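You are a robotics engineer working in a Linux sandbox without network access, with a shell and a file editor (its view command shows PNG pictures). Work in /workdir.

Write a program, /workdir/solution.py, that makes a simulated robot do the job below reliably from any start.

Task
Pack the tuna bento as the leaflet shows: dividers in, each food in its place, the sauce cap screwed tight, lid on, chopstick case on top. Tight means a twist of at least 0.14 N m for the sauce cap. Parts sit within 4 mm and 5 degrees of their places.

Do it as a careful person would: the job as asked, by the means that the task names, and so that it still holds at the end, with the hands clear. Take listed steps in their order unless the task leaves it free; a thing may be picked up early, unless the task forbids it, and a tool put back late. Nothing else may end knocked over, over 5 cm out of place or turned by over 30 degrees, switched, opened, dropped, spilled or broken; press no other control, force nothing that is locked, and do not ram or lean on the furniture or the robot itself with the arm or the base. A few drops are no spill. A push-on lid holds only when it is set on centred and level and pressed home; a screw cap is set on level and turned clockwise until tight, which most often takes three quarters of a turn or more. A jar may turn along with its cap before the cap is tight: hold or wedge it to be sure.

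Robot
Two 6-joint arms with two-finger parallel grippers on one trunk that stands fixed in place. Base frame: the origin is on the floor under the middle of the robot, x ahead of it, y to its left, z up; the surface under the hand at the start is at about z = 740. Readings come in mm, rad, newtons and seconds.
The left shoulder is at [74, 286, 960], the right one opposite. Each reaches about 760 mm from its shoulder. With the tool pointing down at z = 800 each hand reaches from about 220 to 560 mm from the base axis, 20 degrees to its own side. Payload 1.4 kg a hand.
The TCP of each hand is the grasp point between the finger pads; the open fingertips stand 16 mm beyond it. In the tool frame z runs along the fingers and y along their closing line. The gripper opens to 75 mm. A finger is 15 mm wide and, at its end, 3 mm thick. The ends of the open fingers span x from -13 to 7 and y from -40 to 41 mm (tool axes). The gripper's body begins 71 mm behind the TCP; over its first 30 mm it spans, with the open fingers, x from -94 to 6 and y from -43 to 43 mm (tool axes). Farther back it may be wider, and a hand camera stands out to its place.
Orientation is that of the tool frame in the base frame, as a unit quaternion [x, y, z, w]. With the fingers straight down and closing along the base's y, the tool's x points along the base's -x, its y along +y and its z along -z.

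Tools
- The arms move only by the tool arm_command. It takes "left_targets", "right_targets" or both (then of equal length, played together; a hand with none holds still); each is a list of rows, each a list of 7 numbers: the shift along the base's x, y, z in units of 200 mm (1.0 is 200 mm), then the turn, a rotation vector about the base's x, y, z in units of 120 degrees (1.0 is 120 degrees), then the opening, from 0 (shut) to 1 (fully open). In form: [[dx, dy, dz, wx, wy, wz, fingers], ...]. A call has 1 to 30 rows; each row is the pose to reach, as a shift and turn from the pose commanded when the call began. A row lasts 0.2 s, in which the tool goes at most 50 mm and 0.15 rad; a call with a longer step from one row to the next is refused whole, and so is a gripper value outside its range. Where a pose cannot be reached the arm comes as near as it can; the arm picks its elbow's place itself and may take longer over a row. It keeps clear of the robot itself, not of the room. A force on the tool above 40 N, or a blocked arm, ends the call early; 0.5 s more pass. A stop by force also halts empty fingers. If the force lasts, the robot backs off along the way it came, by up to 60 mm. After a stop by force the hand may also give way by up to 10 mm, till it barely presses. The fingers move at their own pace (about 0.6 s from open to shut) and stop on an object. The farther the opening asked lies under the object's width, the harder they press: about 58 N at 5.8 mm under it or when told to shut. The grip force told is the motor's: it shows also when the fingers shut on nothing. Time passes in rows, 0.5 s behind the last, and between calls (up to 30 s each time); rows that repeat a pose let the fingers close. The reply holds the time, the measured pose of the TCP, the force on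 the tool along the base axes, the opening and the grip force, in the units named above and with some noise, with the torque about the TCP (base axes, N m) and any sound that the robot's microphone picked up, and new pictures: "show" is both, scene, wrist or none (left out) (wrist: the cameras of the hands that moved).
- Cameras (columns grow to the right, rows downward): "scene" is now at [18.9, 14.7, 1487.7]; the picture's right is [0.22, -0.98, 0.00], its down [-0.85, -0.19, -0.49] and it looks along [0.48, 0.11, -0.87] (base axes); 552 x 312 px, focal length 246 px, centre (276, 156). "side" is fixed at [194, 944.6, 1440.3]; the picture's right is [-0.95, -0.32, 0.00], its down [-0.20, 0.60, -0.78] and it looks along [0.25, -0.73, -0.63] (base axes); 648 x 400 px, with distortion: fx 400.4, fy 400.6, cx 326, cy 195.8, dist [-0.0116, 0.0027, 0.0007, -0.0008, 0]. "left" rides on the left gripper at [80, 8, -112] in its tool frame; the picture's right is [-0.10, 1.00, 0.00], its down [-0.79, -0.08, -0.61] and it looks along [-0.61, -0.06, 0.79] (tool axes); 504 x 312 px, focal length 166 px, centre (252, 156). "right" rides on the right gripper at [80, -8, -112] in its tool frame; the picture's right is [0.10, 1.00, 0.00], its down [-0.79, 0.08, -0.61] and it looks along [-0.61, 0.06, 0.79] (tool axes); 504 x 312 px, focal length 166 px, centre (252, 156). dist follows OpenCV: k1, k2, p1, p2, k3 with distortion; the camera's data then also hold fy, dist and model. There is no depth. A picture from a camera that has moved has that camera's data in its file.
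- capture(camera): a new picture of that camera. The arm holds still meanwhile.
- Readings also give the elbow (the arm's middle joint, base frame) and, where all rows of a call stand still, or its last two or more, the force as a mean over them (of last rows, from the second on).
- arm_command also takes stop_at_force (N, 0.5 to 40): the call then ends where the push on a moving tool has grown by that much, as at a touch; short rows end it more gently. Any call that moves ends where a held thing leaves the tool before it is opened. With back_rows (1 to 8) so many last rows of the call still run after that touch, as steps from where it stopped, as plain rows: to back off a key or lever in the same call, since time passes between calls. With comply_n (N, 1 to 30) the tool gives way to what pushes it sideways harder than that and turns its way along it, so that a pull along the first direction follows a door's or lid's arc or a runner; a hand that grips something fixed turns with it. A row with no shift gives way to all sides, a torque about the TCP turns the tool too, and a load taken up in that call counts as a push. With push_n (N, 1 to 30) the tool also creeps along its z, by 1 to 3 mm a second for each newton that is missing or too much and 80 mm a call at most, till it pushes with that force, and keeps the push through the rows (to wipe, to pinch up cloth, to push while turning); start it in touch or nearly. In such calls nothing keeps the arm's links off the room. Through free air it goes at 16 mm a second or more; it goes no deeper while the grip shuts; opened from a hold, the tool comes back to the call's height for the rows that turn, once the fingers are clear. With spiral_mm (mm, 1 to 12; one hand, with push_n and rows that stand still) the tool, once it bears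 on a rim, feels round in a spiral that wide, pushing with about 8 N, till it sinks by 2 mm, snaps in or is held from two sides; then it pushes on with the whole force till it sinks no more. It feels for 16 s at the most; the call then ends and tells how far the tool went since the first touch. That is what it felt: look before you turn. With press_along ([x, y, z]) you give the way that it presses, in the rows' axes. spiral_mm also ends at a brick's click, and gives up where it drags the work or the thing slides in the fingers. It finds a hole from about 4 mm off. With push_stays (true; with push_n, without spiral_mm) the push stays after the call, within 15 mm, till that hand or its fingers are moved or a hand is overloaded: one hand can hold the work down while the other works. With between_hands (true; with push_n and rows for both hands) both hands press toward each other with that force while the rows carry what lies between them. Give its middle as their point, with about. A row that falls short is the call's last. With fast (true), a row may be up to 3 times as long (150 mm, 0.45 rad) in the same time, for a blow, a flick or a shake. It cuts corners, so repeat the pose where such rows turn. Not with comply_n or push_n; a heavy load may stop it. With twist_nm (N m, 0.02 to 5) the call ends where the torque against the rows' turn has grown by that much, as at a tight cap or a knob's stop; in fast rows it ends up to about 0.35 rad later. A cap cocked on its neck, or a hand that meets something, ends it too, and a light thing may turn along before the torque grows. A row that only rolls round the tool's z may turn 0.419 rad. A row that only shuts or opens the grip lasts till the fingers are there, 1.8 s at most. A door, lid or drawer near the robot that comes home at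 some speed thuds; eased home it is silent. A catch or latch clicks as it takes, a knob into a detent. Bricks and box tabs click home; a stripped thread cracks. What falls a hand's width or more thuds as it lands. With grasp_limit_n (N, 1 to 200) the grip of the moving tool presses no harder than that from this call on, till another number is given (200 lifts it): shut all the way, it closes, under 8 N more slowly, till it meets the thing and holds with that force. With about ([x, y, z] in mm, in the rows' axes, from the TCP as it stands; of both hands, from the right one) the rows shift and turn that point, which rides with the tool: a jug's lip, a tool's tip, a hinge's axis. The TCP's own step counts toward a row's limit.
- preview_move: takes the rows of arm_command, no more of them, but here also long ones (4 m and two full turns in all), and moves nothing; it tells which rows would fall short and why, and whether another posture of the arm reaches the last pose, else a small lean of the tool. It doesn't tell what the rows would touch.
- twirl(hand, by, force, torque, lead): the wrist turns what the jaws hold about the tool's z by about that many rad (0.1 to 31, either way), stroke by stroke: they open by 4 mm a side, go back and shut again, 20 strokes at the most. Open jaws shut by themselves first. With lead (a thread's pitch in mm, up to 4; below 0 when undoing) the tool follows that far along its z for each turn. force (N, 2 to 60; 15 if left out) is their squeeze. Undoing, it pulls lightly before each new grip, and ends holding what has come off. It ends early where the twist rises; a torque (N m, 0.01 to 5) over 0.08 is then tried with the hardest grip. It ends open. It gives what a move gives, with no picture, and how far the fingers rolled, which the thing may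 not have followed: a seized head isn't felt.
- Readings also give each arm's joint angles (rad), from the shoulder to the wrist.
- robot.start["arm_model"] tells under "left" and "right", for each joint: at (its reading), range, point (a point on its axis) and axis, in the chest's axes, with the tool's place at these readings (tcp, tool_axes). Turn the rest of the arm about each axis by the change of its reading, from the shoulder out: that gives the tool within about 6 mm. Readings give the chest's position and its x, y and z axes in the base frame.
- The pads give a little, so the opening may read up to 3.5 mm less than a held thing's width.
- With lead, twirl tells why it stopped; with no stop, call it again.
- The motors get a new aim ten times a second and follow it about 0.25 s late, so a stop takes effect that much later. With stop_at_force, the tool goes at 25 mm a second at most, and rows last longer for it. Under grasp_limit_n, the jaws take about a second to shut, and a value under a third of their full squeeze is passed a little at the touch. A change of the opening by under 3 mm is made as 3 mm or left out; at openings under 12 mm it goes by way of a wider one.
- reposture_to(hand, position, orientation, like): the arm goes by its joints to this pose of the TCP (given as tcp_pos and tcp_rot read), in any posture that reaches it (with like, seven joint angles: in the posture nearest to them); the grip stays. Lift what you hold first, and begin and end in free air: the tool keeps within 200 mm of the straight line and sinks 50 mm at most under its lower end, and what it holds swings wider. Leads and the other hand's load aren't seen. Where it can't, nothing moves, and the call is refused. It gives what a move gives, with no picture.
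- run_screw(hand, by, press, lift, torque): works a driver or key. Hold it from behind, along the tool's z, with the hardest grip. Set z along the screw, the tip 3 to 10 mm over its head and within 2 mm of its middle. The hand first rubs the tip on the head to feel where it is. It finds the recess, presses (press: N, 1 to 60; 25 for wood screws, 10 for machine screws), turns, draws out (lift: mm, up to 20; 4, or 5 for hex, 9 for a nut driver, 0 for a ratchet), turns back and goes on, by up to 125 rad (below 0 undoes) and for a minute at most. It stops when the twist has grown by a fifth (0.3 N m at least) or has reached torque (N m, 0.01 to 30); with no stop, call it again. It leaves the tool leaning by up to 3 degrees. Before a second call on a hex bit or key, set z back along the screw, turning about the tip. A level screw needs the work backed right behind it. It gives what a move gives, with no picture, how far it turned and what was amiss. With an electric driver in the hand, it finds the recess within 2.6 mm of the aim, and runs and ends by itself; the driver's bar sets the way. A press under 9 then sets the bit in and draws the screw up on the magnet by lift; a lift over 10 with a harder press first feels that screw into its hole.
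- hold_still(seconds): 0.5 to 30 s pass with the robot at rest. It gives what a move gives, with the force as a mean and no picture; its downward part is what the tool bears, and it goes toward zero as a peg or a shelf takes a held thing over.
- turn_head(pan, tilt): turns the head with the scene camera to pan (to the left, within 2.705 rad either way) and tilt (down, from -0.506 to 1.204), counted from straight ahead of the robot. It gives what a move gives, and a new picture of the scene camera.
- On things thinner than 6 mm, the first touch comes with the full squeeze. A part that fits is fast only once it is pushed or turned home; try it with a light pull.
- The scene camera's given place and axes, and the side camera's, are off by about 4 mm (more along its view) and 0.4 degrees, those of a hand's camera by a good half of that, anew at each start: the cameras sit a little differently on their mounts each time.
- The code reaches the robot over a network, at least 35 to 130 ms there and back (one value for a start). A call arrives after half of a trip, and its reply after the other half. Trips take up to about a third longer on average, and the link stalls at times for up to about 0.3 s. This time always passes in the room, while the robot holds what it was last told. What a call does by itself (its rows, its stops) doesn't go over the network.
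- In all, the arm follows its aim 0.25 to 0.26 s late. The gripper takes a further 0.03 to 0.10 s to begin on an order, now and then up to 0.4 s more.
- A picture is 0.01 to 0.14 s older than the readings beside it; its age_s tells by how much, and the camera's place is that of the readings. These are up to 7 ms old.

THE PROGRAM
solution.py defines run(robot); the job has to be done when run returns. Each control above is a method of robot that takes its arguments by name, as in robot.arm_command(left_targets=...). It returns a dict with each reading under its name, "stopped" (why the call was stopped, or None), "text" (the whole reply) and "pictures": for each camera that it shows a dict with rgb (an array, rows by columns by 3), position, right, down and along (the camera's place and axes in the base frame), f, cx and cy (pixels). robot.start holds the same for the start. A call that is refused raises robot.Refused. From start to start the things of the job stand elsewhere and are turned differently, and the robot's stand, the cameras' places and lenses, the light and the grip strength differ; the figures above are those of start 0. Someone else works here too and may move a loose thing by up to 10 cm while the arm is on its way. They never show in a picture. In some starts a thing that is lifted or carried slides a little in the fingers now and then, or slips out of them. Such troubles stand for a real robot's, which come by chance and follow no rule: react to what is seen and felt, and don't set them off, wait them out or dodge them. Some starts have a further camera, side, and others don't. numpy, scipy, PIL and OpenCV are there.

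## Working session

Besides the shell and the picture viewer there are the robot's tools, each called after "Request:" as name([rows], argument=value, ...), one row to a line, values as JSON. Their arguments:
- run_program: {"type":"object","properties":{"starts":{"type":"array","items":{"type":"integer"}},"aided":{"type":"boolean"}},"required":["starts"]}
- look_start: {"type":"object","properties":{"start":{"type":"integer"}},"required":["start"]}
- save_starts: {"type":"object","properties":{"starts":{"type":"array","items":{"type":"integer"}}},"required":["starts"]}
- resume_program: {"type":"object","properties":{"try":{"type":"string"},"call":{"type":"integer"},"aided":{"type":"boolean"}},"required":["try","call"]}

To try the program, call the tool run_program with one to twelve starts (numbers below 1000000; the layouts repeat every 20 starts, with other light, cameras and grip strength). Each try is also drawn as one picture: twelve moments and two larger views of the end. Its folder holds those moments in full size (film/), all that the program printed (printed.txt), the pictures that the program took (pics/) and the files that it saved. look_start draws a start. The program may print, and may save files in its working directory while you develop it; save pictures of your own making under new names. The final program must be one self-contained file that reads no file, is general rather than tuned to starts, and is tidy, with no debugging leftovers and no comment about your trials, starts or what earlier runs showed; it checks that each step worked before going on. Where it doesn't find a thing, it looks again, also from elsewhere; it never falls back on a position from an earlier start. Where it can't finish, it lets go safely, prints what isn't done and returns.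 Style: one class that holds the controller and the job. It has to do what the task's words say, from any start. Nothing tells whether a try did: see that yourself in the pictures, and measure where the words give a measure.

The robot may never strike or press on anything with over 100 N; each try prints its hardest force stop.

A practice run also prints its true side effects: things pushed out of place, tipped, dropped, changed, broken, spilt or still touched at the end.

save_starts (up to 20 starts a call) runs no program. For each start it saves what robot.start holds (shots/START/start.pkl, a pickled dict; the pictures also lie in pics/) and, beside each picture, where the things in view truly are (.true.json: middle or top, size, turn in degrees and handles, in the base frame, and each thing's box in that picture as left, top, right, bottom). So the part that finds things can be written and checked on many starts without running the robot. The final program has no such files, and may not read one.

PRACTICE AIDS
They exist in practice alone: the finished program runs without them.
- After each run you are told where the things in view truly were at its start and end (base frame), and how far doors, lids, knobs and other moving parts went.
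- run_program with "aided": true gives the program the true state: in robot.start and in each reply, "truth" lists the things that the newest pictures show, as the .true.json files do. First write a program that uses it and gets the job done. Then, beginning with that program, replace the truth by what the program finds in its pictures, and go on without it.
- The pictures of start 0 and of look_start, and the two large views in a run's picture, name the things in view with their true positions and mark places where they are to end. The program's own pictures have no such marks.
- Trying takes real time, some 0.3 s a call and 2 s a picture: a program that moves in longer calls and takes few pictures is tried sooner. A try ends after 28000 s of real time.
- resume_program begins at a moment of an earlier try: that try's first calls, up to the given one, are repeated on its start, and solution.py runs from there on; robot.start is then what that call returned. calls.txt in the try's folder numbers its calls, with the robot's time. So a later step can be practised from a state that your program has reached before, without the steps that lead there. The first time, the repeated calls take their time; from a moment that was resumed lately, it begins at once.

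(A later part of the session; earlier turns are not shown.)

```bash
cd /workdir && cat src/27_find.py src/30_plan.py
```

```text
    # ------------------------------------------------------------ finding

    def in_box(self, points):
        if self.box.pose is None or self.box.holder:
            return np.zeros(points.shape[:-1], bool)
        local = (points[..., :2] - self.box.pose[:2, 3]) @ self.box.pose[:2, :2]
        return (abs(local) < self.box.shape.half[:2]).all(-1)

    def box_level(self):
        """The height at which things rest within the box's outline: on its floor, or on its lid."""
        return BOARD_Z + 27.5 + (FLOOR_Z if self.box.kind == 'box' else LID_Z - 1)

    def beyond_board(self, points):
        """How far these points lie outside the board's edge."""
        local = (points[..., :2] - self.board[:2, 3]) @ self.board[:2, :2]
        return (abs(local) - BOARD_HALF[:2]).max(-1)

    def outward(self, point):
        return unit(self.beyond_board(point + np.eye(3)) - self.beyond_board(point))

    def resting(self, thing, pose, height):
        """The ways in which the thing may rest at about this place and turn: poses, each with its covariance."""
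        sideways, yaw = 4 + thing.shape.half.max() / 30, min(0.2, 5 / thing.shape.half.max())
        at = lambda level: shift(z=level + height - pose[2, 3]) @ pose
        flat = lambda level, up, tilt: (at(level), self.spread(thing, pose, sideways, up, tilt, yaw))
        if self.board is None:
            return [flat(BOARD_Z, 3, 0.025)]
        if thing is not self.box and self.in_box(pose[:3, 3]):
            floor = self.box_level()
            return [flat(floor, 0.5, 0.01), flat(floor + 6, 5, 0.3), flat(floor + 24, 8, 0.3)]
        beyond = self.beyond_board(pose[:3, 3])
        if not thing.shape.small:
            corners = self.beyond_board(carry(pose, corner_points(thing.shape, 50)))
            if corners.max() < 0 or corners.min() > 10:
                return [flat(BOARD_Z if beyond < 0 else TABLE_Z, 0.5, 0.003)]
            return [flat(BOARD_Z - 1 if beyond < 0 else TABLE_Z + 3, 2, 0.025)]
        outward = self.outward(pose[:3, 3])
        reach = (corner_points(thing.shape) @ pose[:3, :3].T @ outward).max()
        ways = [flat(BOARD_Z, 0.7, 0.01)] * bool(beyond < 8) + [flat(TABLE_Z, 0.7, 0.01)] * bool(beyond > reach - 8)
        edge, axis = shift(*(pose[:3, 3] - beyond * outward)[:2], BOARD_Z), np.cross([0, 0, 1], outward)
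        for spans in ((1.25, 1.12), (1.65, 1.4)) * bool(-2 < beyond < reach + 16):
            leaning, steeper = (edge @ twist(np.r_[0, 0, 0, np.arcsin(min(10 / (span * reach), 0.8)) * axis])
                                @ shift(*(span - 1) * reach * outward - pose[:3, 3] + [0, 0, height]) @ pose
                                for span in spans)
            step = untwist(inv(leaning) @ steeper)
            ways.append((leaning, self.spread(thing, leaning, 3.5, 1, 0.02, yaw) + np.outer(step, step)))
        return ways

    def variants(self, thing, pose, count):
        """The ways in which the thing may rest at about this pose, on any of its sides, lying in so many directions."""
        place, ways = shift(*pose[:2, 3]) @ turn(2, np.arctan2(-pose[0, 1], pose[1, 1])), []
        for way, (rest, height) in enumerate(resting_turns(thing.kind, thing.tumbled)):
            if not way or thing.tumbled or self.beyond_board(pose[:3, 3]) > 0:
                directions = 1 if abs(rest[2, 2]) > 0.5 else 2 if thing.shape.period else count
                for yaw in np.arange(directions) * 2 * np.pi / directions:
                    ways += self.resting(thing, place @ turn(2, yaw) @ rest, height)[:2 if way else None]
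        return ways

    def rated(self, sights, thing, pose, cov):
        """The best pose near this one, with how much the views that show it best speak for it."""
        def clarity(view, to_camera, _):
            points = carry(to_camera @ pose, thing.shape.points[::8])
            return np.mean(look_up(view, project(view, points))[1] * (points[:, 2] > 30))**3 / norm(points.mean(0))

        fits, weights = [], np.array([clarity(*sight) for sight in sights])
        for k in np.argsort(-weights)[:min(3, (weights > 0.3 * weights.max()).sum())]:
            view, to_camera, blocks = sights[k]
            seen, area, share = search(view, thing.shape, to_camera @ pose, cov, blocks, self.rng)
            fits.append((weights[k], area, share, outline_share(view, thing.shape, seen, blocks), inv(to_camera) @ seen))
        if not fits:
            return SimpleNamespace(outline=0)
        weights, *figures, poses = (np.array(column) for column in zip(*fits))
        area, share, outline = np.average(figures, 1, weights)
        pose = poses[np.argmax(weights * figures[2] * figures[1])]
        return SimpleNamespace(kind=thing.kind, pose=pose, cov=cov, share=share, outline=outline,
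                               merit=area * share * outline * (0.8 if tilt_of(pose) > 1 else 1))

    def candidates(self, views, thing, region, count):
        """Where in the region (least x and y, greatest x and y) a thing of this kind may be, the likeliest first."""
        sights, found = [], []
        ground = np.stack(np.meshgrid(np.arange(*region[::2], CELL), np.arange(*region[1::2], CELL), BOARD_Z,
                                      indexing='ij'), -1)[:, :, 0]
        if thing.shape.small:
            ground[..., 2] += (TABLE_Z - BOARD_Z) * (self.beyond_board(ground) / 20).clip(0, 1)
        ground[self.in_box(ground), 2] = self.box_level()
        for view in views:
            camera = self.camera(view)
            into, half = blocks = self.blocks(camera, [thing])
            mask = (half[:, :2].min(1) < 50) | (not thing.shape.small)
            into, half = into[mask], half[mask]
            if self.leaflet:
                into, half = np.r_[into, [inv(self.leaflet[0]) @ camera]], np.r_[half, [self.leaflet[1]]]
            sights.append((covered(view, (into, half)), inv(camera), blocks))
        for way, (rest, height) in enumerate(resting_turns(thing.kind, thing.tumbled)):
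            top = ground + [0, 0, 2 * height - 4 if thing.shape.small else height]
            for match in matches(sights, thing.shape, rest, top, count):
                if not way or thing.tumbled or self.beyond_board(match[:3, 3]) > 0:
                    found += [self.rated(sights, thing, *each) for each in self.variants(thing, match, 2)]
        found = [each for each in found if each.outline > 0.3 and each.share * each.outline > 0.06]
        return sorted(found, key=lambda each: -each.merit)

    def identify(self, views, things, region):
        """Gives these things the free places that suit them best in the views; returns those that got none."""
        missing, found = list(things), []
        for thing in missing:
            if thing.pose is not None:
                rolled = thing.kind == 'rice ball' and tilt_of(self.where(thing)) > 1
                thing.heading, thing.ambiguous = self.where(thing)[:3, 2 * rolled], thing.ambiguous or rolled
            thing.pose, thing.holder = None, None
        for kind in sorted({thing.kind for thing in missing}):
            alike = [thing for thing in missing if thing.kind == kind]
            found += self.candidates(views, alike[0], region, len(alike) + 3)
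        for each in sorted(found, key=lambda each: -each.merit):
            thing = next((thing for thing in missing if thing.kind == each.kind), None)
            if thing is not None:
                core = carry(each.pose, corner_points(thing.shape) * 0.5)
                if distances(core, self.solids(room=False)).min() > 0:
                    inside = thing is not self.box and self.in_box(each.pose[:3, 3])
                    flip = turn(2, thing.shape.period * (each.pose[:3, 0] @ thing.heading < 0))
                    axes = np.kron(np.eye(2), flip[:3, :3])
                    self.assume(thing, each.pose @ flip, axes.T @ each.cov @ axes, 'box' if inside else None)
                    self.noted(thing, each, found)
                    missing = [other for other in missing if other is not thing]
        return missing

    def noted(self, thing, each, found):
        pass

    def look_over(self, hand, points, heights, count):
        """Pictures that show these points from near by and from several sides."""
        self.use(hand)
        arm, views = self.arms[hand], []
        tools, shows = self.outlooks(hand, points, heights)
        eyes = (tools @ CAMERA_MOUNT[hand])[:, :3, 3]
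        rays, q = points - eyes[:, None], self.joints_for(hand, tools)
        worth = shows * np.minimum(160 / norm(rays, axis=2), 1) * (-4 * unit(rays)[..., 2] - 2.5).clip(0, 1)
        rays = unit(rays)
        for _ in range(3 * count):
            gain = lambda some: worth[some].sum(1) * (1 - 0.08 * abs(q[some] - arm.q).max(1))
            best = np.argsort(-gain(np.arange(len(q))))[:40]
            if len(views) == count or not worth[best].any():
                break
            blocks = self.blocks(without=[thing for thing in self.things if thing.shape.small])
            clear = self.clearance(tools[best], self.bulk(hand, 75)) > arm.margin
            worth[best] *= clear[:, None] * ~np.array([hidden(eye, points, blocks) for eye in eyes[best]])
            best = best[np.argmax(gain(best))]
            if worth[best].any() and self.travel(hand, q[best], 75):
                views.append(self.picture(hand))
                self.take_bearings(views[-1])
                worth *= np.where(worth[best] > 0, 0.6 * (1 - (rays * rays[best]).sum(2).clip(0)**6), 1)
            worth[best] = 0
        return views

    def take_bearings(self, view):
        """Whatever large things the view shows keep the arm's errors known."""
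        for thing in self.known():
            near = norm((self.where(thing) - self.camera(view))[:3, 3]) < (650 if thing is self.box else 330)
            if near and not (thing.shape.small or thing.doubtful or thing.holder) and self.shown(view, thing) > 0.5:
                self.observe(view, thing)

    def nearer_hand(self, point):
        return 'left' if point[1] > 0 else 'right'

    def look_for(self, thing, point, radius, count):
        """Looks for the thing within this radius of the point."""
        extent, low = (radius, 800) if thing.shape.small else (radius + 100, 890)
        spots = np.c_[tuple(grid(*(np.linspace(-0.7, 0.7, 4) * extent + point[k] for k in (0, 1)), [BOARD_Z + 25]))]
        views = self.look_over(self.nearer_hand(point), spots, (low, low + 60 + radius / 2), count)
        if not views or self.identify(views, [thing], np.r_[point[:2] - radius, point[:2] + radius]):
            return False
        ways = self.variants(thing, self.where(thing), 12)
        thing.doubtful, self.examined = not self.choose(views, thing, ways), thing
        return not thing.doubtful

    def table_views(self, count):
        """Pictures of the whole working area, and that area's bounds."""
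        x, y = self.board[:2, 3]
        region = np.array([x - 210, y - 560, x + 230, y + 680])
        spots = np.c_[tuple(grid(np.arange(*region[::2], 55), np.arange(*region[1::2], 55), [BOARD_Z + 15]))]
        sides = {'left': spots[:, 1] > y - 60, 'right': spots[:, 1] < y}
        return [view for hand in SIDE for view in self.look_over(hand, spots[sides[hand]], (900, 1010), count)], region

    def locate(self, thing, far=True):
        """Makes sure where a doubtful thing is: from near by, then round about, then all over the table."""
        if thing.holder in SIDE or thing.pose is not None and not thing.doubtful:
            return
        if far and self.held('left') is not None and not self.held('left').shape.small:
            self.unload('left')
        if thing.pose is not None:
            point = self.where(thing)[:3, 3]
            if thing.shape.small and self.look_for(thing, point, 30, 2):
                return
            if not self.look_for(thing, point, 140, 3):
                thing.pose = None
            elif not thing.shape.small:
                return
        for _ in range(2):
            if thing.pose is None and far:
                views, region = self.table_views(5)
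                self.identify(views, [thing], region)
            if thing.pose is not None and self.look_for(thing, self.where(thing)[:3, 3], 30, 2):
                return
            thing.pose = None
        raise RuntimeError(f'the {thing.kind} is not to be found')

    def survey(self):
        """Finds the box and the dividers' rack from the head, learns the arms' errors there, then finds the rest."""
        for hand in SIDE:
            self.park(hand)
        rack = SimpleNamespace(kind='rack', shape=SHAPES['rack'], tumbled=False)
        for pan, tilt in ((0.1, 1.05), (0.4, 0.95), (-0.2, 0.95), (0.1, 0.8)):
            views = [self.view_of('scene', self.robot.turn_head(pan=pan, tilt=tilt)['pictures']['scene'])]
            if not self.identify(views, [self.box], (200, -400, 800, 600)):
                racks = self.candidates(views, rack, (200, -400, 800, 600), 4)
                if racks:
                    break
        else:
            raise RuntimeError('the box and the dividers are not to be found')
        slot = shift(*racks[0].pose[:2, 3], BOARD_Z + 17) @ turn(2, wrap(yaw_of(racks[0].pose) + np.pi / 2, np.pi))
        self.set_room(slot @ shift(38))
        pose = slot @ shift(38) @ turn(2, np.pi / 2)
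        self.assume(self.dividers[0], pose, self.spread(self.dividers[0], pose, 9, 0.5, 0.004, 0.02))
        self.assume(self.box, *self.resting(self.box, self.box.pose, 27.5)[0])
        self.loosen(self.box, 3)
        for hand in SIDE:
            self.calibrate(hand)
            self.set_room(self.dividers[0].pose @ turn(2, -np.pi / 2))
            for divider, y in zip(self.dividers[1:], (38, 76)):
                pose = self.dividers[0].pose @ shift(y=y)
                self.assume(divider, pose, self.spread(divider, pose, 3, 0.5, 0.004, 0.015))
        views, region = self.table_views(5)
        self.identify(views, [self.lid, self.case], region)
        self.identify(views, [thing for thing in self.things if thing.shape.small], region)
        for thing in self.known([self.box] + self.dividers):
            thing.doubtful = self.beyond_board(thing.pose[:3, 3]) > -14
            across = thing.pose[:3, 0] @ self.outward(thing.pose[:3, 3])
            if thing.kind == 'rice ball' and thing.doubtful and abs(across) > 0.45:
                self.assume(thing, *self.resting(thing, levelled(thing.shape, thing.pose)[0] @ turn(2, np.pi * (across < 0)), 14.5)[0])
                thing.ambiguous = True

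    # ------------------------------------------------------------ keeping clear

    def solids(self, without=(), floor=True, room=True):
        solids = self.fixtures + self.floors * floor if room else []
        for thing in self.known(without):
            if thing.holder not in SIDE:
                pose, shape = self.where(thing), thing.shape
                corner = 0 if shape.period else shape.half[0]
                solids += [(pose @ shift(*middle), half, corner) for middle, half in [*shape.boxes, *shape.panes]]
        return solids

    def clearance(self, tools, balls, without=(), floor=True):
        return (distances(carry(tools, balls[:, :3]), self.solids(without, floor)) - balls[:, 3]).min(-1)

    def held(self, hand):
        return next((thing for thing in self.things if thing.holder == hand), None)

    def bulk(self, hand, opening):
        """Balls for the hand with what it holds."""
        thing, balls = self.held(hand), hand_points(opening, 8)
        if thing is None:
            balls = np.r_[balls, hand_points(opening / 3, 12)[:-len(BODY_POINTS)]]
        else:
            load = carry(thing.pose, corner_points(thing.shape))
            balls = np.r_[balls, np.c_[load, np.full(len(load), 12 * (thing is self.box))]]
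        return balls

    def rough_joints(self, hand, tools):
        errors = self.arms[hand].errors
        return inverse(hand, tools) - errors[:6] - errors[6:12] * [0, 10, 5, 1, 0, 0]

    def awkwardness(self, hand, tools):
        """How near these poses are to the ends of the arm's reach; infinite beyond them.  A stretched arm shakes."""
        q = self.rough_joints(hand, tools)
        margin = joint_margin(q)
        stretch = np.interp(q[..., 2], [0.52, 0.68, 0.9], [8, 0.6, 0])
        return np.where(margin > 0.07, (0.3 - margin).clip(0) * 4 + stretch, np.inf)

    def route(self, hand, goal, balls, margin):
        """Joint angles to pass on the way to these, so that the hand keeps clear; None if there are none."""
        arm = self.arms[hand]
        ends = np.array([arm.goal, goal])
        tools = true_tool(hand, ends, 0, arm.errors)
        room = np.minimum(self.clearance(tools, balls), margin)
        inward = unit([60, 300 * SIDE[hand]] - tools[:, :2, 3])
        ways = [ends]
        for rise, pull in sorted(zip(*grid([0, 20, 45, 75, 110, 160, 220], [0, 40, 100, 170])), key=sum):
            raised = shift(*(pull * inward).T, tools[:, 2, 3].max() + rise - tools[:, 2, 3]) @ tools
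            above = np.clip(self.joints_for(hand, raised), JOINT_LOW + 0.05, JOINT_HIGH - 0.05)
            ways.append(np.r_[ends[:1], above, ends[1:]])
        for way in ways:
            path = np.vstack([np.linspace(a, b, int((abs(b - a) * JOINT_LEVER).sum() / 15) + 2)
                              for a, b in zip(way, way[1:])])
            gone = np.r_[0, np.cumsum(norm(np.diff(path, axis=0) * JOINT_LEVER, axis=1))]
            needed = np.minimum(np.minimum(room[0] + 0.15 * gone, room[1] + 0.15 * (gone[-1] - gone)), margin) - 2
            if (self.clearance(true_tool(hand, path, 0, arm.errors), balls) > needed).all():
                return way[1:]
        return None

    def travel(self, hand, goal, opening=None):
        """Takes the arm to these joint angles through free air."""
        arm = self.arms[hand]
        for _ in range(3):
            if arm.command is None:
                self.regain_command(hand)
            width = arm.width if self.held(hand) else max(arm.width, opening or 0)
            way = self.route(hand, goal, self.bulk(hand, width), arm.margin)
            if way is None:
                return False
            pace, opening = (0.6, None) if self.held(hand) else (1.0, opening)
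            if self.follow(hand, self.sweep(hand, way, pace), opening):
                return True
        return False

    def slide(self, hand, tool, speed=60, rest=2, **options):
        """Moves the tool straight to this pose, at about so many mm a second."""
        arm = self.arms[hand]
        if arm.command is None:
            self.regain_command(hand)
        path = self.joints_for(hand, straight(true_tool(hand, arm.goal, arm.slack, arm.errors), tool, speed / 5))
        if joint_margin(path[-1]) < -0.01:
            return None
        return self.follow(hand, np.clip(path, JOINT_LOW, JOINT_HIGH), rest=rest, **options)

    def park(self, hand):
        if abs(self.arms[hand].q - PARKED[hand]).max() > 0.1:
            self.travel(hand, PARKED[hand], 75)

    def use(self, hand):
        """Gets the other arm out of this one's way."""
        for other in SIDE:
            if other != hand:
                self.park(other)

    # ------------------------------------------------------------ choosing views

    def outlooks(self, hand, points, heights, count=9000):
        """Random poses in reach near these points, and which points each one's camera sees beside the fingers."""
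        draw = lambda low, high: self.rng.uniform(low, high, count)
        x, y, _ = points[self.rng.integers(len(points), size=count)].T
        reach = heights[1] - BOARD_Z
        tools = (shift(x + draw(-reach - 60, reach / 2), y + draw(-reach - 60, reach + 60), draw(*heights))
                 @ turn(2, draw(-np.pi, np.pi)) @ turn(0, draw(-0.4, 0.4)) @ turn(1, draw(-0.7, 0.5)) @ FLIP)
        tools = tools[self.awkwardness(hand, tools) < 1]
        return tools, in_sight(hand, tools, points)

    def calibrate(self, hand, count=7):
        """Learns the arm's errors from views of the box's rim in postures that differ much."""
        self.use(hand)
        arm, visited = self.arms[hand], [self.arms[hand].q]
        for _ in range(2 * count):
            rim = carry(self.box.pose, corner_points(self.box.shape, 60))
            tools, shows = self.outlooks(hand, rim[rim[:, 2] > self.box.pose[2, 3]], (850, 1000), 14000)
            best = np.argsort(-shows.mean(1), kind='stable')[:150]
            best = best[self.clearance(tools[best], self.bulk(hand, 75)) > arm.margin]
            share = shows[best].mean(1)
            q = self.joints_for(hand, tools[best[share >= min(0.75, 0.9 * share.max(initial=0))]])
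            novelty = norm((q[:, None] - np.array(visited)) * [2, 1.5, 1.5, 2, 2, 0.6], axis=2).min(1)
            goal = q[np.argmax(novelty - 0.2 * abs(q - arm.q).max(1))]
            if self.travel(hand, goal, 75):
                view = self.picture(hand)
                if self.observe(view, self.box):
                    visited.append(goal)
                    arm.margin = max(15, 45 - 8 * (len(visited) - 1))
                    if len(visited) > 4 and self.shown(view, self.dividers[0]) > 0.7:
                        self.observe(view, self.dividers[0])
            if len(visited) > count:
                return
        raise RuntimeError(f'the {hand} hand does not see the box where it is expected')
```

```bash
cd /workdir && cat src/35_hands.py
```

```text
    def set_room(self, rack):
        """The board, the table, the leaflet and the wall, by the pose of the long divider's place in the rack."""
        rack = shift(*rack[:2, 3], BOARD_Z + 17) @ turn(2, yaw_of(rack))
        self.board = rack @ shift(57.6, 0, -22)
        self.floors = [(self.board, BOARD_HALF, 0), (shift(0, 0, TABLE_Z - 50), np.array([2e3, 2e3, 50]), 0)]
        self.fixtures = [(rack @ shift(x, y, -12), np.array([8.0, 7, 5]), 0)
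                         for x, span in ((0, 70), (-38, 49), (-76, 49)) for y in (-span, span)]
        self.leaflet = (rack @ shift(278, 0, -27) @ turn(1, 28 * DEG) @ shift(10, 0, 165), np.array([10.0, 235, 140]), 0)
        self.fixtures += [self.leaflet, (rack @ shift(0, -800, 0), np.array([900.0, 100, 900]), 0),
                          (shift(0, 0, 700), np.array([165.0, 480, 195]), 0)]
        self.fixtures += [(shift(x, y, 900), np.array([radius, radius, height]), radius)
                          for x, y, radius, height in ((60, 300, 75.0, 140), (60, -300, 75.0, 140), (0, 0, 60.0, 700))]

    # ------------------------------------------------------------ choosing grips and spots

    def crowding(self, tools, widths, thing):
        """How hard it is for the open hand to get to these poses round the thing, and the best openings for it."""
        slack, balls = np.array([[1.5], [4], [7], [10]]), hand_points(0)
        openings = np.minimum(widths + 2 * slack + np.zeros(len(tools)), 75)
        ways = backed(tools, np.array([0, 8, 20, 36])[:, None, None])
        gaps = (distances(carry(ways, opened(balls, openings)), self.solids([thing])) - balls[:, 3]).min(0)
        costs = 0.3 * (5 - gaps.min(-1)).clip(0) + 0.4 * (2.5 - gaps.min(-1)).clip(0) + 0.12 * (15 - gaps[..., -len(BODY_POINTS):].min(-1)).clip(0)
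        costs = np.where(np.minimum.accumulate(gaps.min(-1)) > 0.5, costs + 0.08 * (10 - slack), np.inf)[1:]
        return costs.min(0), openings[1 + costs.argmin(0), np.arange(len(tools))]

    def rough_draws(self, hand, thing, anchors, figures):
        """Seeks grips that come at the thing askew, for where it lies at the end of the arm's reach."""
        low = np.array([-0.7, -0.42, -0.55, -1, 0] if thing.shape.small else [-0.7, 0, -0.26, 0, 0])
        high = np.array([1.25, 0.42, 0.55, 1, 1] if thing.shape.small else [0.9, 0, 0.26, 0, 0])
        rows, draws = self.rng.integers(len(anchors), size=4000), self.rng.uniform(low, high, (4000, 5))
        pose, balls, solids = self.where(thing), hand_points(0, 30), self.solids([thing])
        for step in (0.12, 0.06, 0.03, 0.015, 0.01):
            poses, _, costs = grip_poses(anchors[rows], figures[rows], draws)
            tools = pose @ poses
            q = self.rough_joints(hand, tools)
            short = norm((forward(hand, inverse(hand, tools)) - tools)[:, :3, 3], axis=1)
            short += 25 * np.maximum(0.2 - joint_margin(q), 0.75 - q[:, 2]).clip(0)
            points = carry(tools, opened(balls, figures[rows, 0] + 14))
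            costs = costs + 0.5 * short + 0.5 * (4 - (distances(points, solids) - balls[:, 3]).min(1)).clip(0)
            best = np.argsort(costs)[:100]
            rows, draws = np.tile(rows[best], 15), np.tile(draws[best], (15, 1))
            draws[100:] = (draws[100:] + step * (high - low) * self.rng.standard_normal((1400, 5))).clip(low, high)
        return rows[:300], draws[:300]

    def grips(self, hand, thing, rough):
        """The grips that this hand can take on the thing, about in the order of their cost."""
        if thing.holder in SIDE:
            if thing.holder == hand:
                yield SimpleNamespace(held=inv(thing.pose), width=self.arms[hand].width, least=0, cost=0)
            return
        pose = self.where(thing)
        anchors, figures = handles(thing.kind, pose)
        rows, pitch = grid(np.arange(len(anchors)), PITCHES)
        draws = np.c_[pitch, np.zeros((len(rows), 4))]
        if rough:
            rows, draws = map(np.concatenate, zip((rows, draws), self.rough_draws(hand, thing, anchors, figures)))
        poses, held, least = grip_poses(anchors[rows], figures[rows], draws)
        least += self.awkwardness(hand, pose @ poses) + 2.5 * thing.ambiguous * (figures[rows, 0] > 40)
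        least[np.isinf(self.awkwardness(hand, backed(pose @ poses, HOVER)))] = np.inf
        for failed in thing.shunned:
            least += 1.5 * (norm(untwist(inv(failed) @ pose @ poses) / [20, 20, 20, 0.5, 0.5, 0.5], axis=1) < 1)
        order = np.argsort(least)[:np.isfinite(least).sum()]
        for first in range(0, len(order), 50):
            some = order[first:first + 50]
            costs, openings = self.crowding(pose @ poses[some], figures[rows[some], 0] + 14 * abs(draws[some, 1]), thing)
            for k, cost, opening in zip(some, costs, openings):
                if np.isfinite(cost):
                    yield SimpleNamespace(pose=poses[k], held=held[k], width=figures[rows[k], 0], opening=opening,
                                          least=least[k], cost=least[k] + cost)

    def plan(self, hand, thing, goals, rough=False, bound=np.inf):
        """The cheapest way to take the thing and set it down at one of the poses that goals(grip) offers."""
        best, worst = None, 50 if thing.holder == hand and not thing.shape.small else np.inf
        for grip in islice(self.grips(hand, thing, rough), 600):
            if grip.least >= bound:
                break
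            poses, costs = goals(grip)
            tools = poses @ grip.held
            costs = costs + grip.cost + self.awkwardness(hand, tools)
            some = np.argsort(costs)[:min(8, (costs < bound).sum())]
            if len(some):
                costs = (costs[some] + self.crowding(tools[some], grip.width, thing)[0].clip(0, worst)
                         + 0.3 * self.awkwardness(hand, shift(z=HOVER) @ tools[some]))
                if costs.min() < bound:
                    bound = costs.min()
                    best = SimpleNamespace(hand=hand, grip=grip, goal=poses[some[costs.argmin()]], cost=bound)
        return best

    def seats(self, thing):
        """The goals that put the thing in its place in the box."""
        poses = self.where(self.box) @ thing.place @ turn(2, np.arange(0, 2 * np.pi, thing.shape.period or np.pi / 12))
        free, rate = (0.3, 8) if thing.shape.period else (0.15, 20 if thing is self.cap else 8)
        return lambda grip: (poses, rate * max(tilt_of(grip.held @ FLIP) - free, 0))

    def stands(self, thing, up):
        """The goals that stand a small thing on the board for the left hand, with this axis of it upward."""
        spots = carry(self.board, np.c_[tuple(grid(np.arange(-138, 139, 12), np.arange(-410, 411, 12), [5]))])
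        room = distances(spots + [0, 0, 6], self.solids([thing], floor=False))
        costs = (norm(spots[:, :2] - [60, 300], axis=1) - 400).clip(0) / 60 + (48 - room).clip(0) / 8
        costs = np.where(room > 32, costs, np.inf)
        if thing.holder != 'left':
            costs += (norm(spots[:, :2] - [60, -300], axis=1) - 440).clip(0) / 80
        chosen = []
        while len(chosen) < 14 and np.isfinite(costs.min()):
            chosen.append(np.r_[spots[costs.argmin()], costs.min()])
            costs[norm(spots - chosen[-1][:3], axis=1) < 35] = np.inf
        x, y, z, costs = np.reshape(chosen, (-1, 4)).T[..., None]
        heading, pitch = grid(np.arange(18) * np.pi / 9, PITCHES)
        tools, corners = turn(2, heading) @ turn(1, pitch) @ FLIP, corner_points(thing.shape)

        def goals(grip):
            turns = tools @ inv(grip.held)
            turns[:, :3, 3] = 0
            lean = np.arccos((turns[:, 2, :3] @ up).clip(-1, 1))
            turns, lean = turns[lean < 0.42], lean[lean < 0.42]
            poses = shift(x, y, z - carry(turns, corners)[..., 2].min(1)) @ turns
            return poses.reshape(-1, 4, 4), (costs + 6 * lean).ravel()

        return goals

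    def flat_poses(self, thing, ys):
        """Poses in which a large thing lies level with the board, about the left arm."""
        x, y, yaw = grid(np.arange(-175, 171, 15), ys, np.arange(12) * np.pi / 12)
        return self.board @ shift(x, y, 5 + thing.shape.half[2]) @ turn(2, yaw)

    def footprint(self, thing, poses):
        x, y, z = thing.shape.half
        return carry(poses, np.c_[tuple(grid(np.linspace(-x, x, 13), np.linspace(-y, y, int(y / 10) + 2), [7 - z]))])

    def sidings(self, thing, taken):
        """The goals that lay the lid or the case out of the way, clear of a box at the pose taken."""
        poses = self.flat_poses(thing, np.arange(-150, 640, 15))
        poses = poses[norm(poses[:, :2, 3] - [60, 300], axis=1) < 610]
        points = self.footprint(thing, poses)
        room = distances(points, self.solids([thing, self.box], floor=False)).min(1)
        boxes = distances(points, [(pose, self.box.shape.half, 0) for pose in (taken, self.where(self.box))]).min(1)
        local = carry(inv(self.board), points)
        on_table = (local[..., 0].min(1) > -215) & (local[..., 1].max(1) < 750)
        beyond = self.beyond_board(points)
        costs = (35 - np.minimum(room, boxes)).clip(0) / 15 + 1.5 * ((beyond.max(1) > 0) & (beyond.min(1) < 8))
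        poses[beyond.min(1) > 8, 2, 3] += TABLE_Z - BOARD_Z
        keep = on_table & (room > 12) & (boxes > 18)
        poses, costs = poses[keep], costs[keep]
        return lambda grip: (np.r_[poses, poses @ turn(2, np.pi)], np.r_[costs, costs])

    def box_costs(self, poses):
        """How hard it would be for the left hand to fill a box at these poses."""
        u, v, heading = np.array([(u, v, heading) for v in (-43, 43) for u, heading in (
            (-99, 0), (-63, np.pi), (63, 0), (99, np.pi))]).T
        tools = poses[:, None, None] @ shift(u, v) @ turn(2, heading) @ turn(1, np.array([[0], [0.2], [-0.2]])) @ FLIP
        costs = self.awkwardness('left', tools) + [[0], [0.5], [0.5]]
        across = poses[:, None, None] @ shift([-40, 40], 0, 13) @ turn(2, np.array([[1], [-1]]) * np.pi / 2) @ FLIP
        costs = np.c_[costs.min(1), self.awkwardness('left', across).min(1)].clip(0, 8)
        return 2 * costs.mean(1) + costs.max(1)

    # ------------------------------------------------------------ taking and setting down

    def confirm(self, view, thing):
        """Observes the thing, allowing for a small shift if it isn't where it was."""
        if self.observe(view, thing):
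            return True
        before, size = self.cov.copy(), thing.shape.half.max()
        if thing.holder in SIDE:
            self.cov[np.ix_(thing.rows, thing.rows)] += 25 * self.arms[thing.holder].sliding
        else:
            flat = thing.shape.small or self.beyond_board(carry(self.where(thing), corner_points(thing.shape, 60))).max() < 0
            self.loosen(thing, 5, *(0, 0) if flat else (2, 2 / size), 4 / size)
        if self.observe(view, thing):
            return True
        self.cov = before
        return False

    def camouflaged(self, thing):
        """A red divider doesn't show against the box's red lining."""
        return thing.kind.endswith('divider') and self.in_box(carry(self.where(thing), corner_points(thing.shape, 60))).any()

    def look(self, hand, needed=(), others=()):
        """Takes a picture in which the needed things have to be seen; the others are observed if they show."""
        view = self.picture(hand)
        for thing in others:
            if self.camouflaged(thing):
                continue
            if thing.holder == hand or self.shown(view, thing) > 0.4:
                self.confirm(view, thing)
        for thing in needed:
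            if not self.confirm(view, thing):
                thing.doubtful = True
                raise RuntimeError(f'the {thing.kind} is not where it was')
        return view

    def look_round(self, view, point, without):
        """Checks on the small things near this point."""
        for thing in self.known(without):
            if thing.shape.small and thing.holder not in SIDE and norm(self.where(thing)[:2, 3] - point[:2]) < 85:
                if self.shown(view, thing) > 0.85 and not self.confirm(view, thing) and thing.holder is None:
                    thing.doubtful = True

    def aim(self, hand, target, watch, tolerance=FINE, looks=3):
        """Brings the tool to target(), looking anew at the watched things after each move."""
        self.look(hand, others=watch)
        for _ in range(looks):
            if abs(self.miss(hand, target()) / tolerance).max() < 1.2:
                break
            self.settle(hand, target(), tolerance)
            self.look(hand, others=watch)

    def reach(self, hand, tool, opening=None):
        self.use(hand)
        if not self.travel(hand, self.joints_for(hand, tool), opening):
            raise RuntimeError(f'the {hand} hand finds no free way')

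    def approach(self, hand, tool, speed=50):
        if not self.slide(hand, tool, speed):
            raise RuntimeError(f'the {hand} hand was stopped on its way')

    def withdraw(self, hand, distance=HOVER):
        if not self.slide(hand, backed(self.tool(hand), distance)):
            self.slide(hand, backed(self.tool(hand), distance / 2) @ shift(z=-distance / 2))

    def fingers(self, hand, opening, **options):
        arm = self.arms[hand]
        if arm.command is None:
            self.regain_command(hand)
        self.play(hand, [arm.command] * 3, opening, **options)
        return arm.width

    def grasp(self, hand, thing, grip):
        """Closes on the thing; its pose is from now on kept in the tool's frame."""
        arm, askew = self.arms[hand], abs(untwist(inv(grip.pose) @ grip.held)[3:])
        width = self.fingers(hand, 0, grasp_limit_n=SQUEEZE.get(thing.kind, SOFT_SQUEEZE))
        give = 5 if thing.kind in SQUEEZE else 9
        if not max(grip.width - give, 0.8) < width < grip.width + 3.5 + 25 * askew.sum():
            self.fingers(hand, grip.opening)
            thing.doubtful = True
            raise RuntimeError(f'the fingers did not close on the {thing.kind} as they should')
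        slip = untwist(inv(self.tool(hand)) @ self.where(thing) @ grip.pose) * [1, 0, 1, 0, 1, 0]
        pose = twist(slip) @ inv(grip.held)
        lever = np.eye(6)
        lever[:3, 3:] = np.cross(pose[:3, 3], np.eye(3))
        lever = np.kron(np.eye(2), pose[:3, :3].T) @ lever
        size = max(thing.shape.half.max(), 25)
        wobble = np.array([0.5 / size + 0.005, 1.2 / size, 0.3 / size]) + 0.7 * askew
        cov, arm.sliding = (lever @ np.diag(np.square(spreads)) @ lever.T
                            for spreads in ([0.8, 0.4, 0.9, *wobble], [0.4, 0.1, 1.0, 0.002, 0.9 / size, 0.002]))
        for each in (cov, arm.sliding) * (not thing.shape.period):
            each[5], each[:, 5] = 0, 0
        self.assume(thing, self.tool(hand) @ pose, cov, hand)
        arm.hold = max(0.55 * grip.width if grip.width > 10 else 0, 0.7)
        if thing.ambiguous and grip.width < 40 and askew.sum() < 0.1:
            self.gauge(thing, width)

    def gauge(self, ball, width):
        """A rice ball that has rolled off the board onto its side looks the same, but is narrower between the pads."""
        ball.ambiguous = False
        if width < 28.5:
            roll = turn(1, np.pi / 2)
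            axes, arm = np.kron(np.eye(2), roll[:3, :3]), self.arms[ball.holder]
            self.assume(ball, self.where(ball) @ roll, axes.T @ self.cov[np.ix_(ball.rows, ball.rows)] @ axes, ball.holder)
            arm.sliding = axes.T @ arm.sliding @ axes

    def pick(self, thing, way):
        hand, grip = way.hand, way.grip
        if thing.holder == hand:
            return
        at = lambda up: backed(self.where(thing) @ grip.pose, up)
        by_box = thing is not self.box and distances(at(0)[:3, 3], [(self.where(self.box), self.box.shape.half, 0)]) < 59
        watch = [self.box] * bool(by_box) + [thing]
        self.reach(hand, at(HOVER), grip.opening)
        fresh, self.examined = self.examined is thing, None
        view = self.look(hand, [thing] * (not fresh), watch if fresh else watch[:-1])
        self.look_round(view, self.where(thing)[:3, 3], [thing])
        if np.isinf(self.crowding(at(0)[None], grip.width, thing)[0] + self.awkwardness(hand, at(0))):
            raise RuntimeError(f'the {thing.kind} has to be taken another way')
        thing.shunned.append(at(0))
        top = carry(self.where(thing), corner_points(thing.shape))[:, 2].max()
        near = min(top + 7 - (at(0) @ [0, 0, 16, 1])[2], HOVER - 10)
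        self.approach(hand, at(near))
        self.aim(hand, lambda: at(near), watch, FINE * max(1, (grip.opening - grip.width) / 9))
        self.approach(hand, at(0), 40)
        self.aim(hand, lambda: at(0), watch, FINE * 1.3, 1)
        if norm(self.miss(hand, at(0))[:3]) > 6:
            thing.doubtful = True
            raise RuntimeError(f'the fingers do not get round the {thing.kind}')
        thing.origin = self.where(thing)
        self.grasp(hand, thing, grip)
        thing.shunned, thing.seated = [], False
        self.withdraw(hand, HOVER + 25 * (thing is self.box))
        self.arms[hand].lifted = self.tool(hand)
        self.look_at_load(hand)

    def look_at_load(self, hand, needed=()):
        """Things may slide in the fingers on the way: sees anew how the held one lies."""
        thing = self.held(hand)
        self.cov[np.ix_(thing.rows, thing.rows)] += self.arms[hand].sliding
        return self.look(hand, needed, [thing])

    def over(self, hand, goal, holder, up):
        """The tool's pose that holds its load this far over a goal, given in the holder's frame."""
        return self.frame(holder) @ shift(z=up) @ goal @ inv(self.held(hand).pose)

    def release(self, hand, goal, holder, sideways):
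        """Lets go of the load, which is taken to come to rest level at about the goal, and draws back."""
        thing, arm = self.held(hand), self.arms[hand]
        cost, opening = self.crowding(self.tool(hand)[None] @ shift(z=-2), arm.width, thing)
        goal, size = self.frame(holder) @ goal, thing.shape.half.max()
        level, height = levelled(thing.shape, goal)
        pose = shift(*self.where(thing)[:2, 3], carry(goal, corner_points(thing.shape))[:, 2].min() + height)
        pose = pose @ turn(2, yaw_of(self.where(thing) @ inv(goal))) @ shift(*-level[:3, 3]) @ level
        self.assume(thing, pose, self.spread(thing, pose, sideways, 0.5, min(0.6 / size, 0.01), sideways / size), holder)
        thing.tumbled = True
        if holder == 'box':
            self.loosen(self.box, 0.5, 0, 0, 0.004)
        self.fingers(hand, opening[0] if np.isfinite(cost[0]) else arm.width + 7)
        self.withdraw(hand)

    def set_down(self, hand, goal):
        """Sets the load down on the board or the table."""
        thing = self.held(hand)
        self.reach(hand, self.over(hand, goal, None, HOVER + 25 * (thing is self.box)))
        self.take_bearings(self.look_at_load(hand))
        if thing is self.box:
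            goal = shift(*0.7 * (goal - self.where(thing))[:2, 3]) @ goal
        self.approach(hand, self.over(hand, goal, None, 8))
        if thing is not self.box:
            self.settle(hand, self.over(hand, goal, None, 8), FINE * [3, 3, 1.3, 3, 3, 3])
        self.approach(hand, self.over(hand, goal, None, -3 * (thing is self.box)), 25)
        self.release(hand, goal, None, 4)
        if not thing.shape.small:
            pose = self.where(thing)
            self.assume(thing, *self.resting(thing, pose, thing.shape.half[2])[0])
        thing.doubtful = not self.confirm(self.picture(hand), thing)
```

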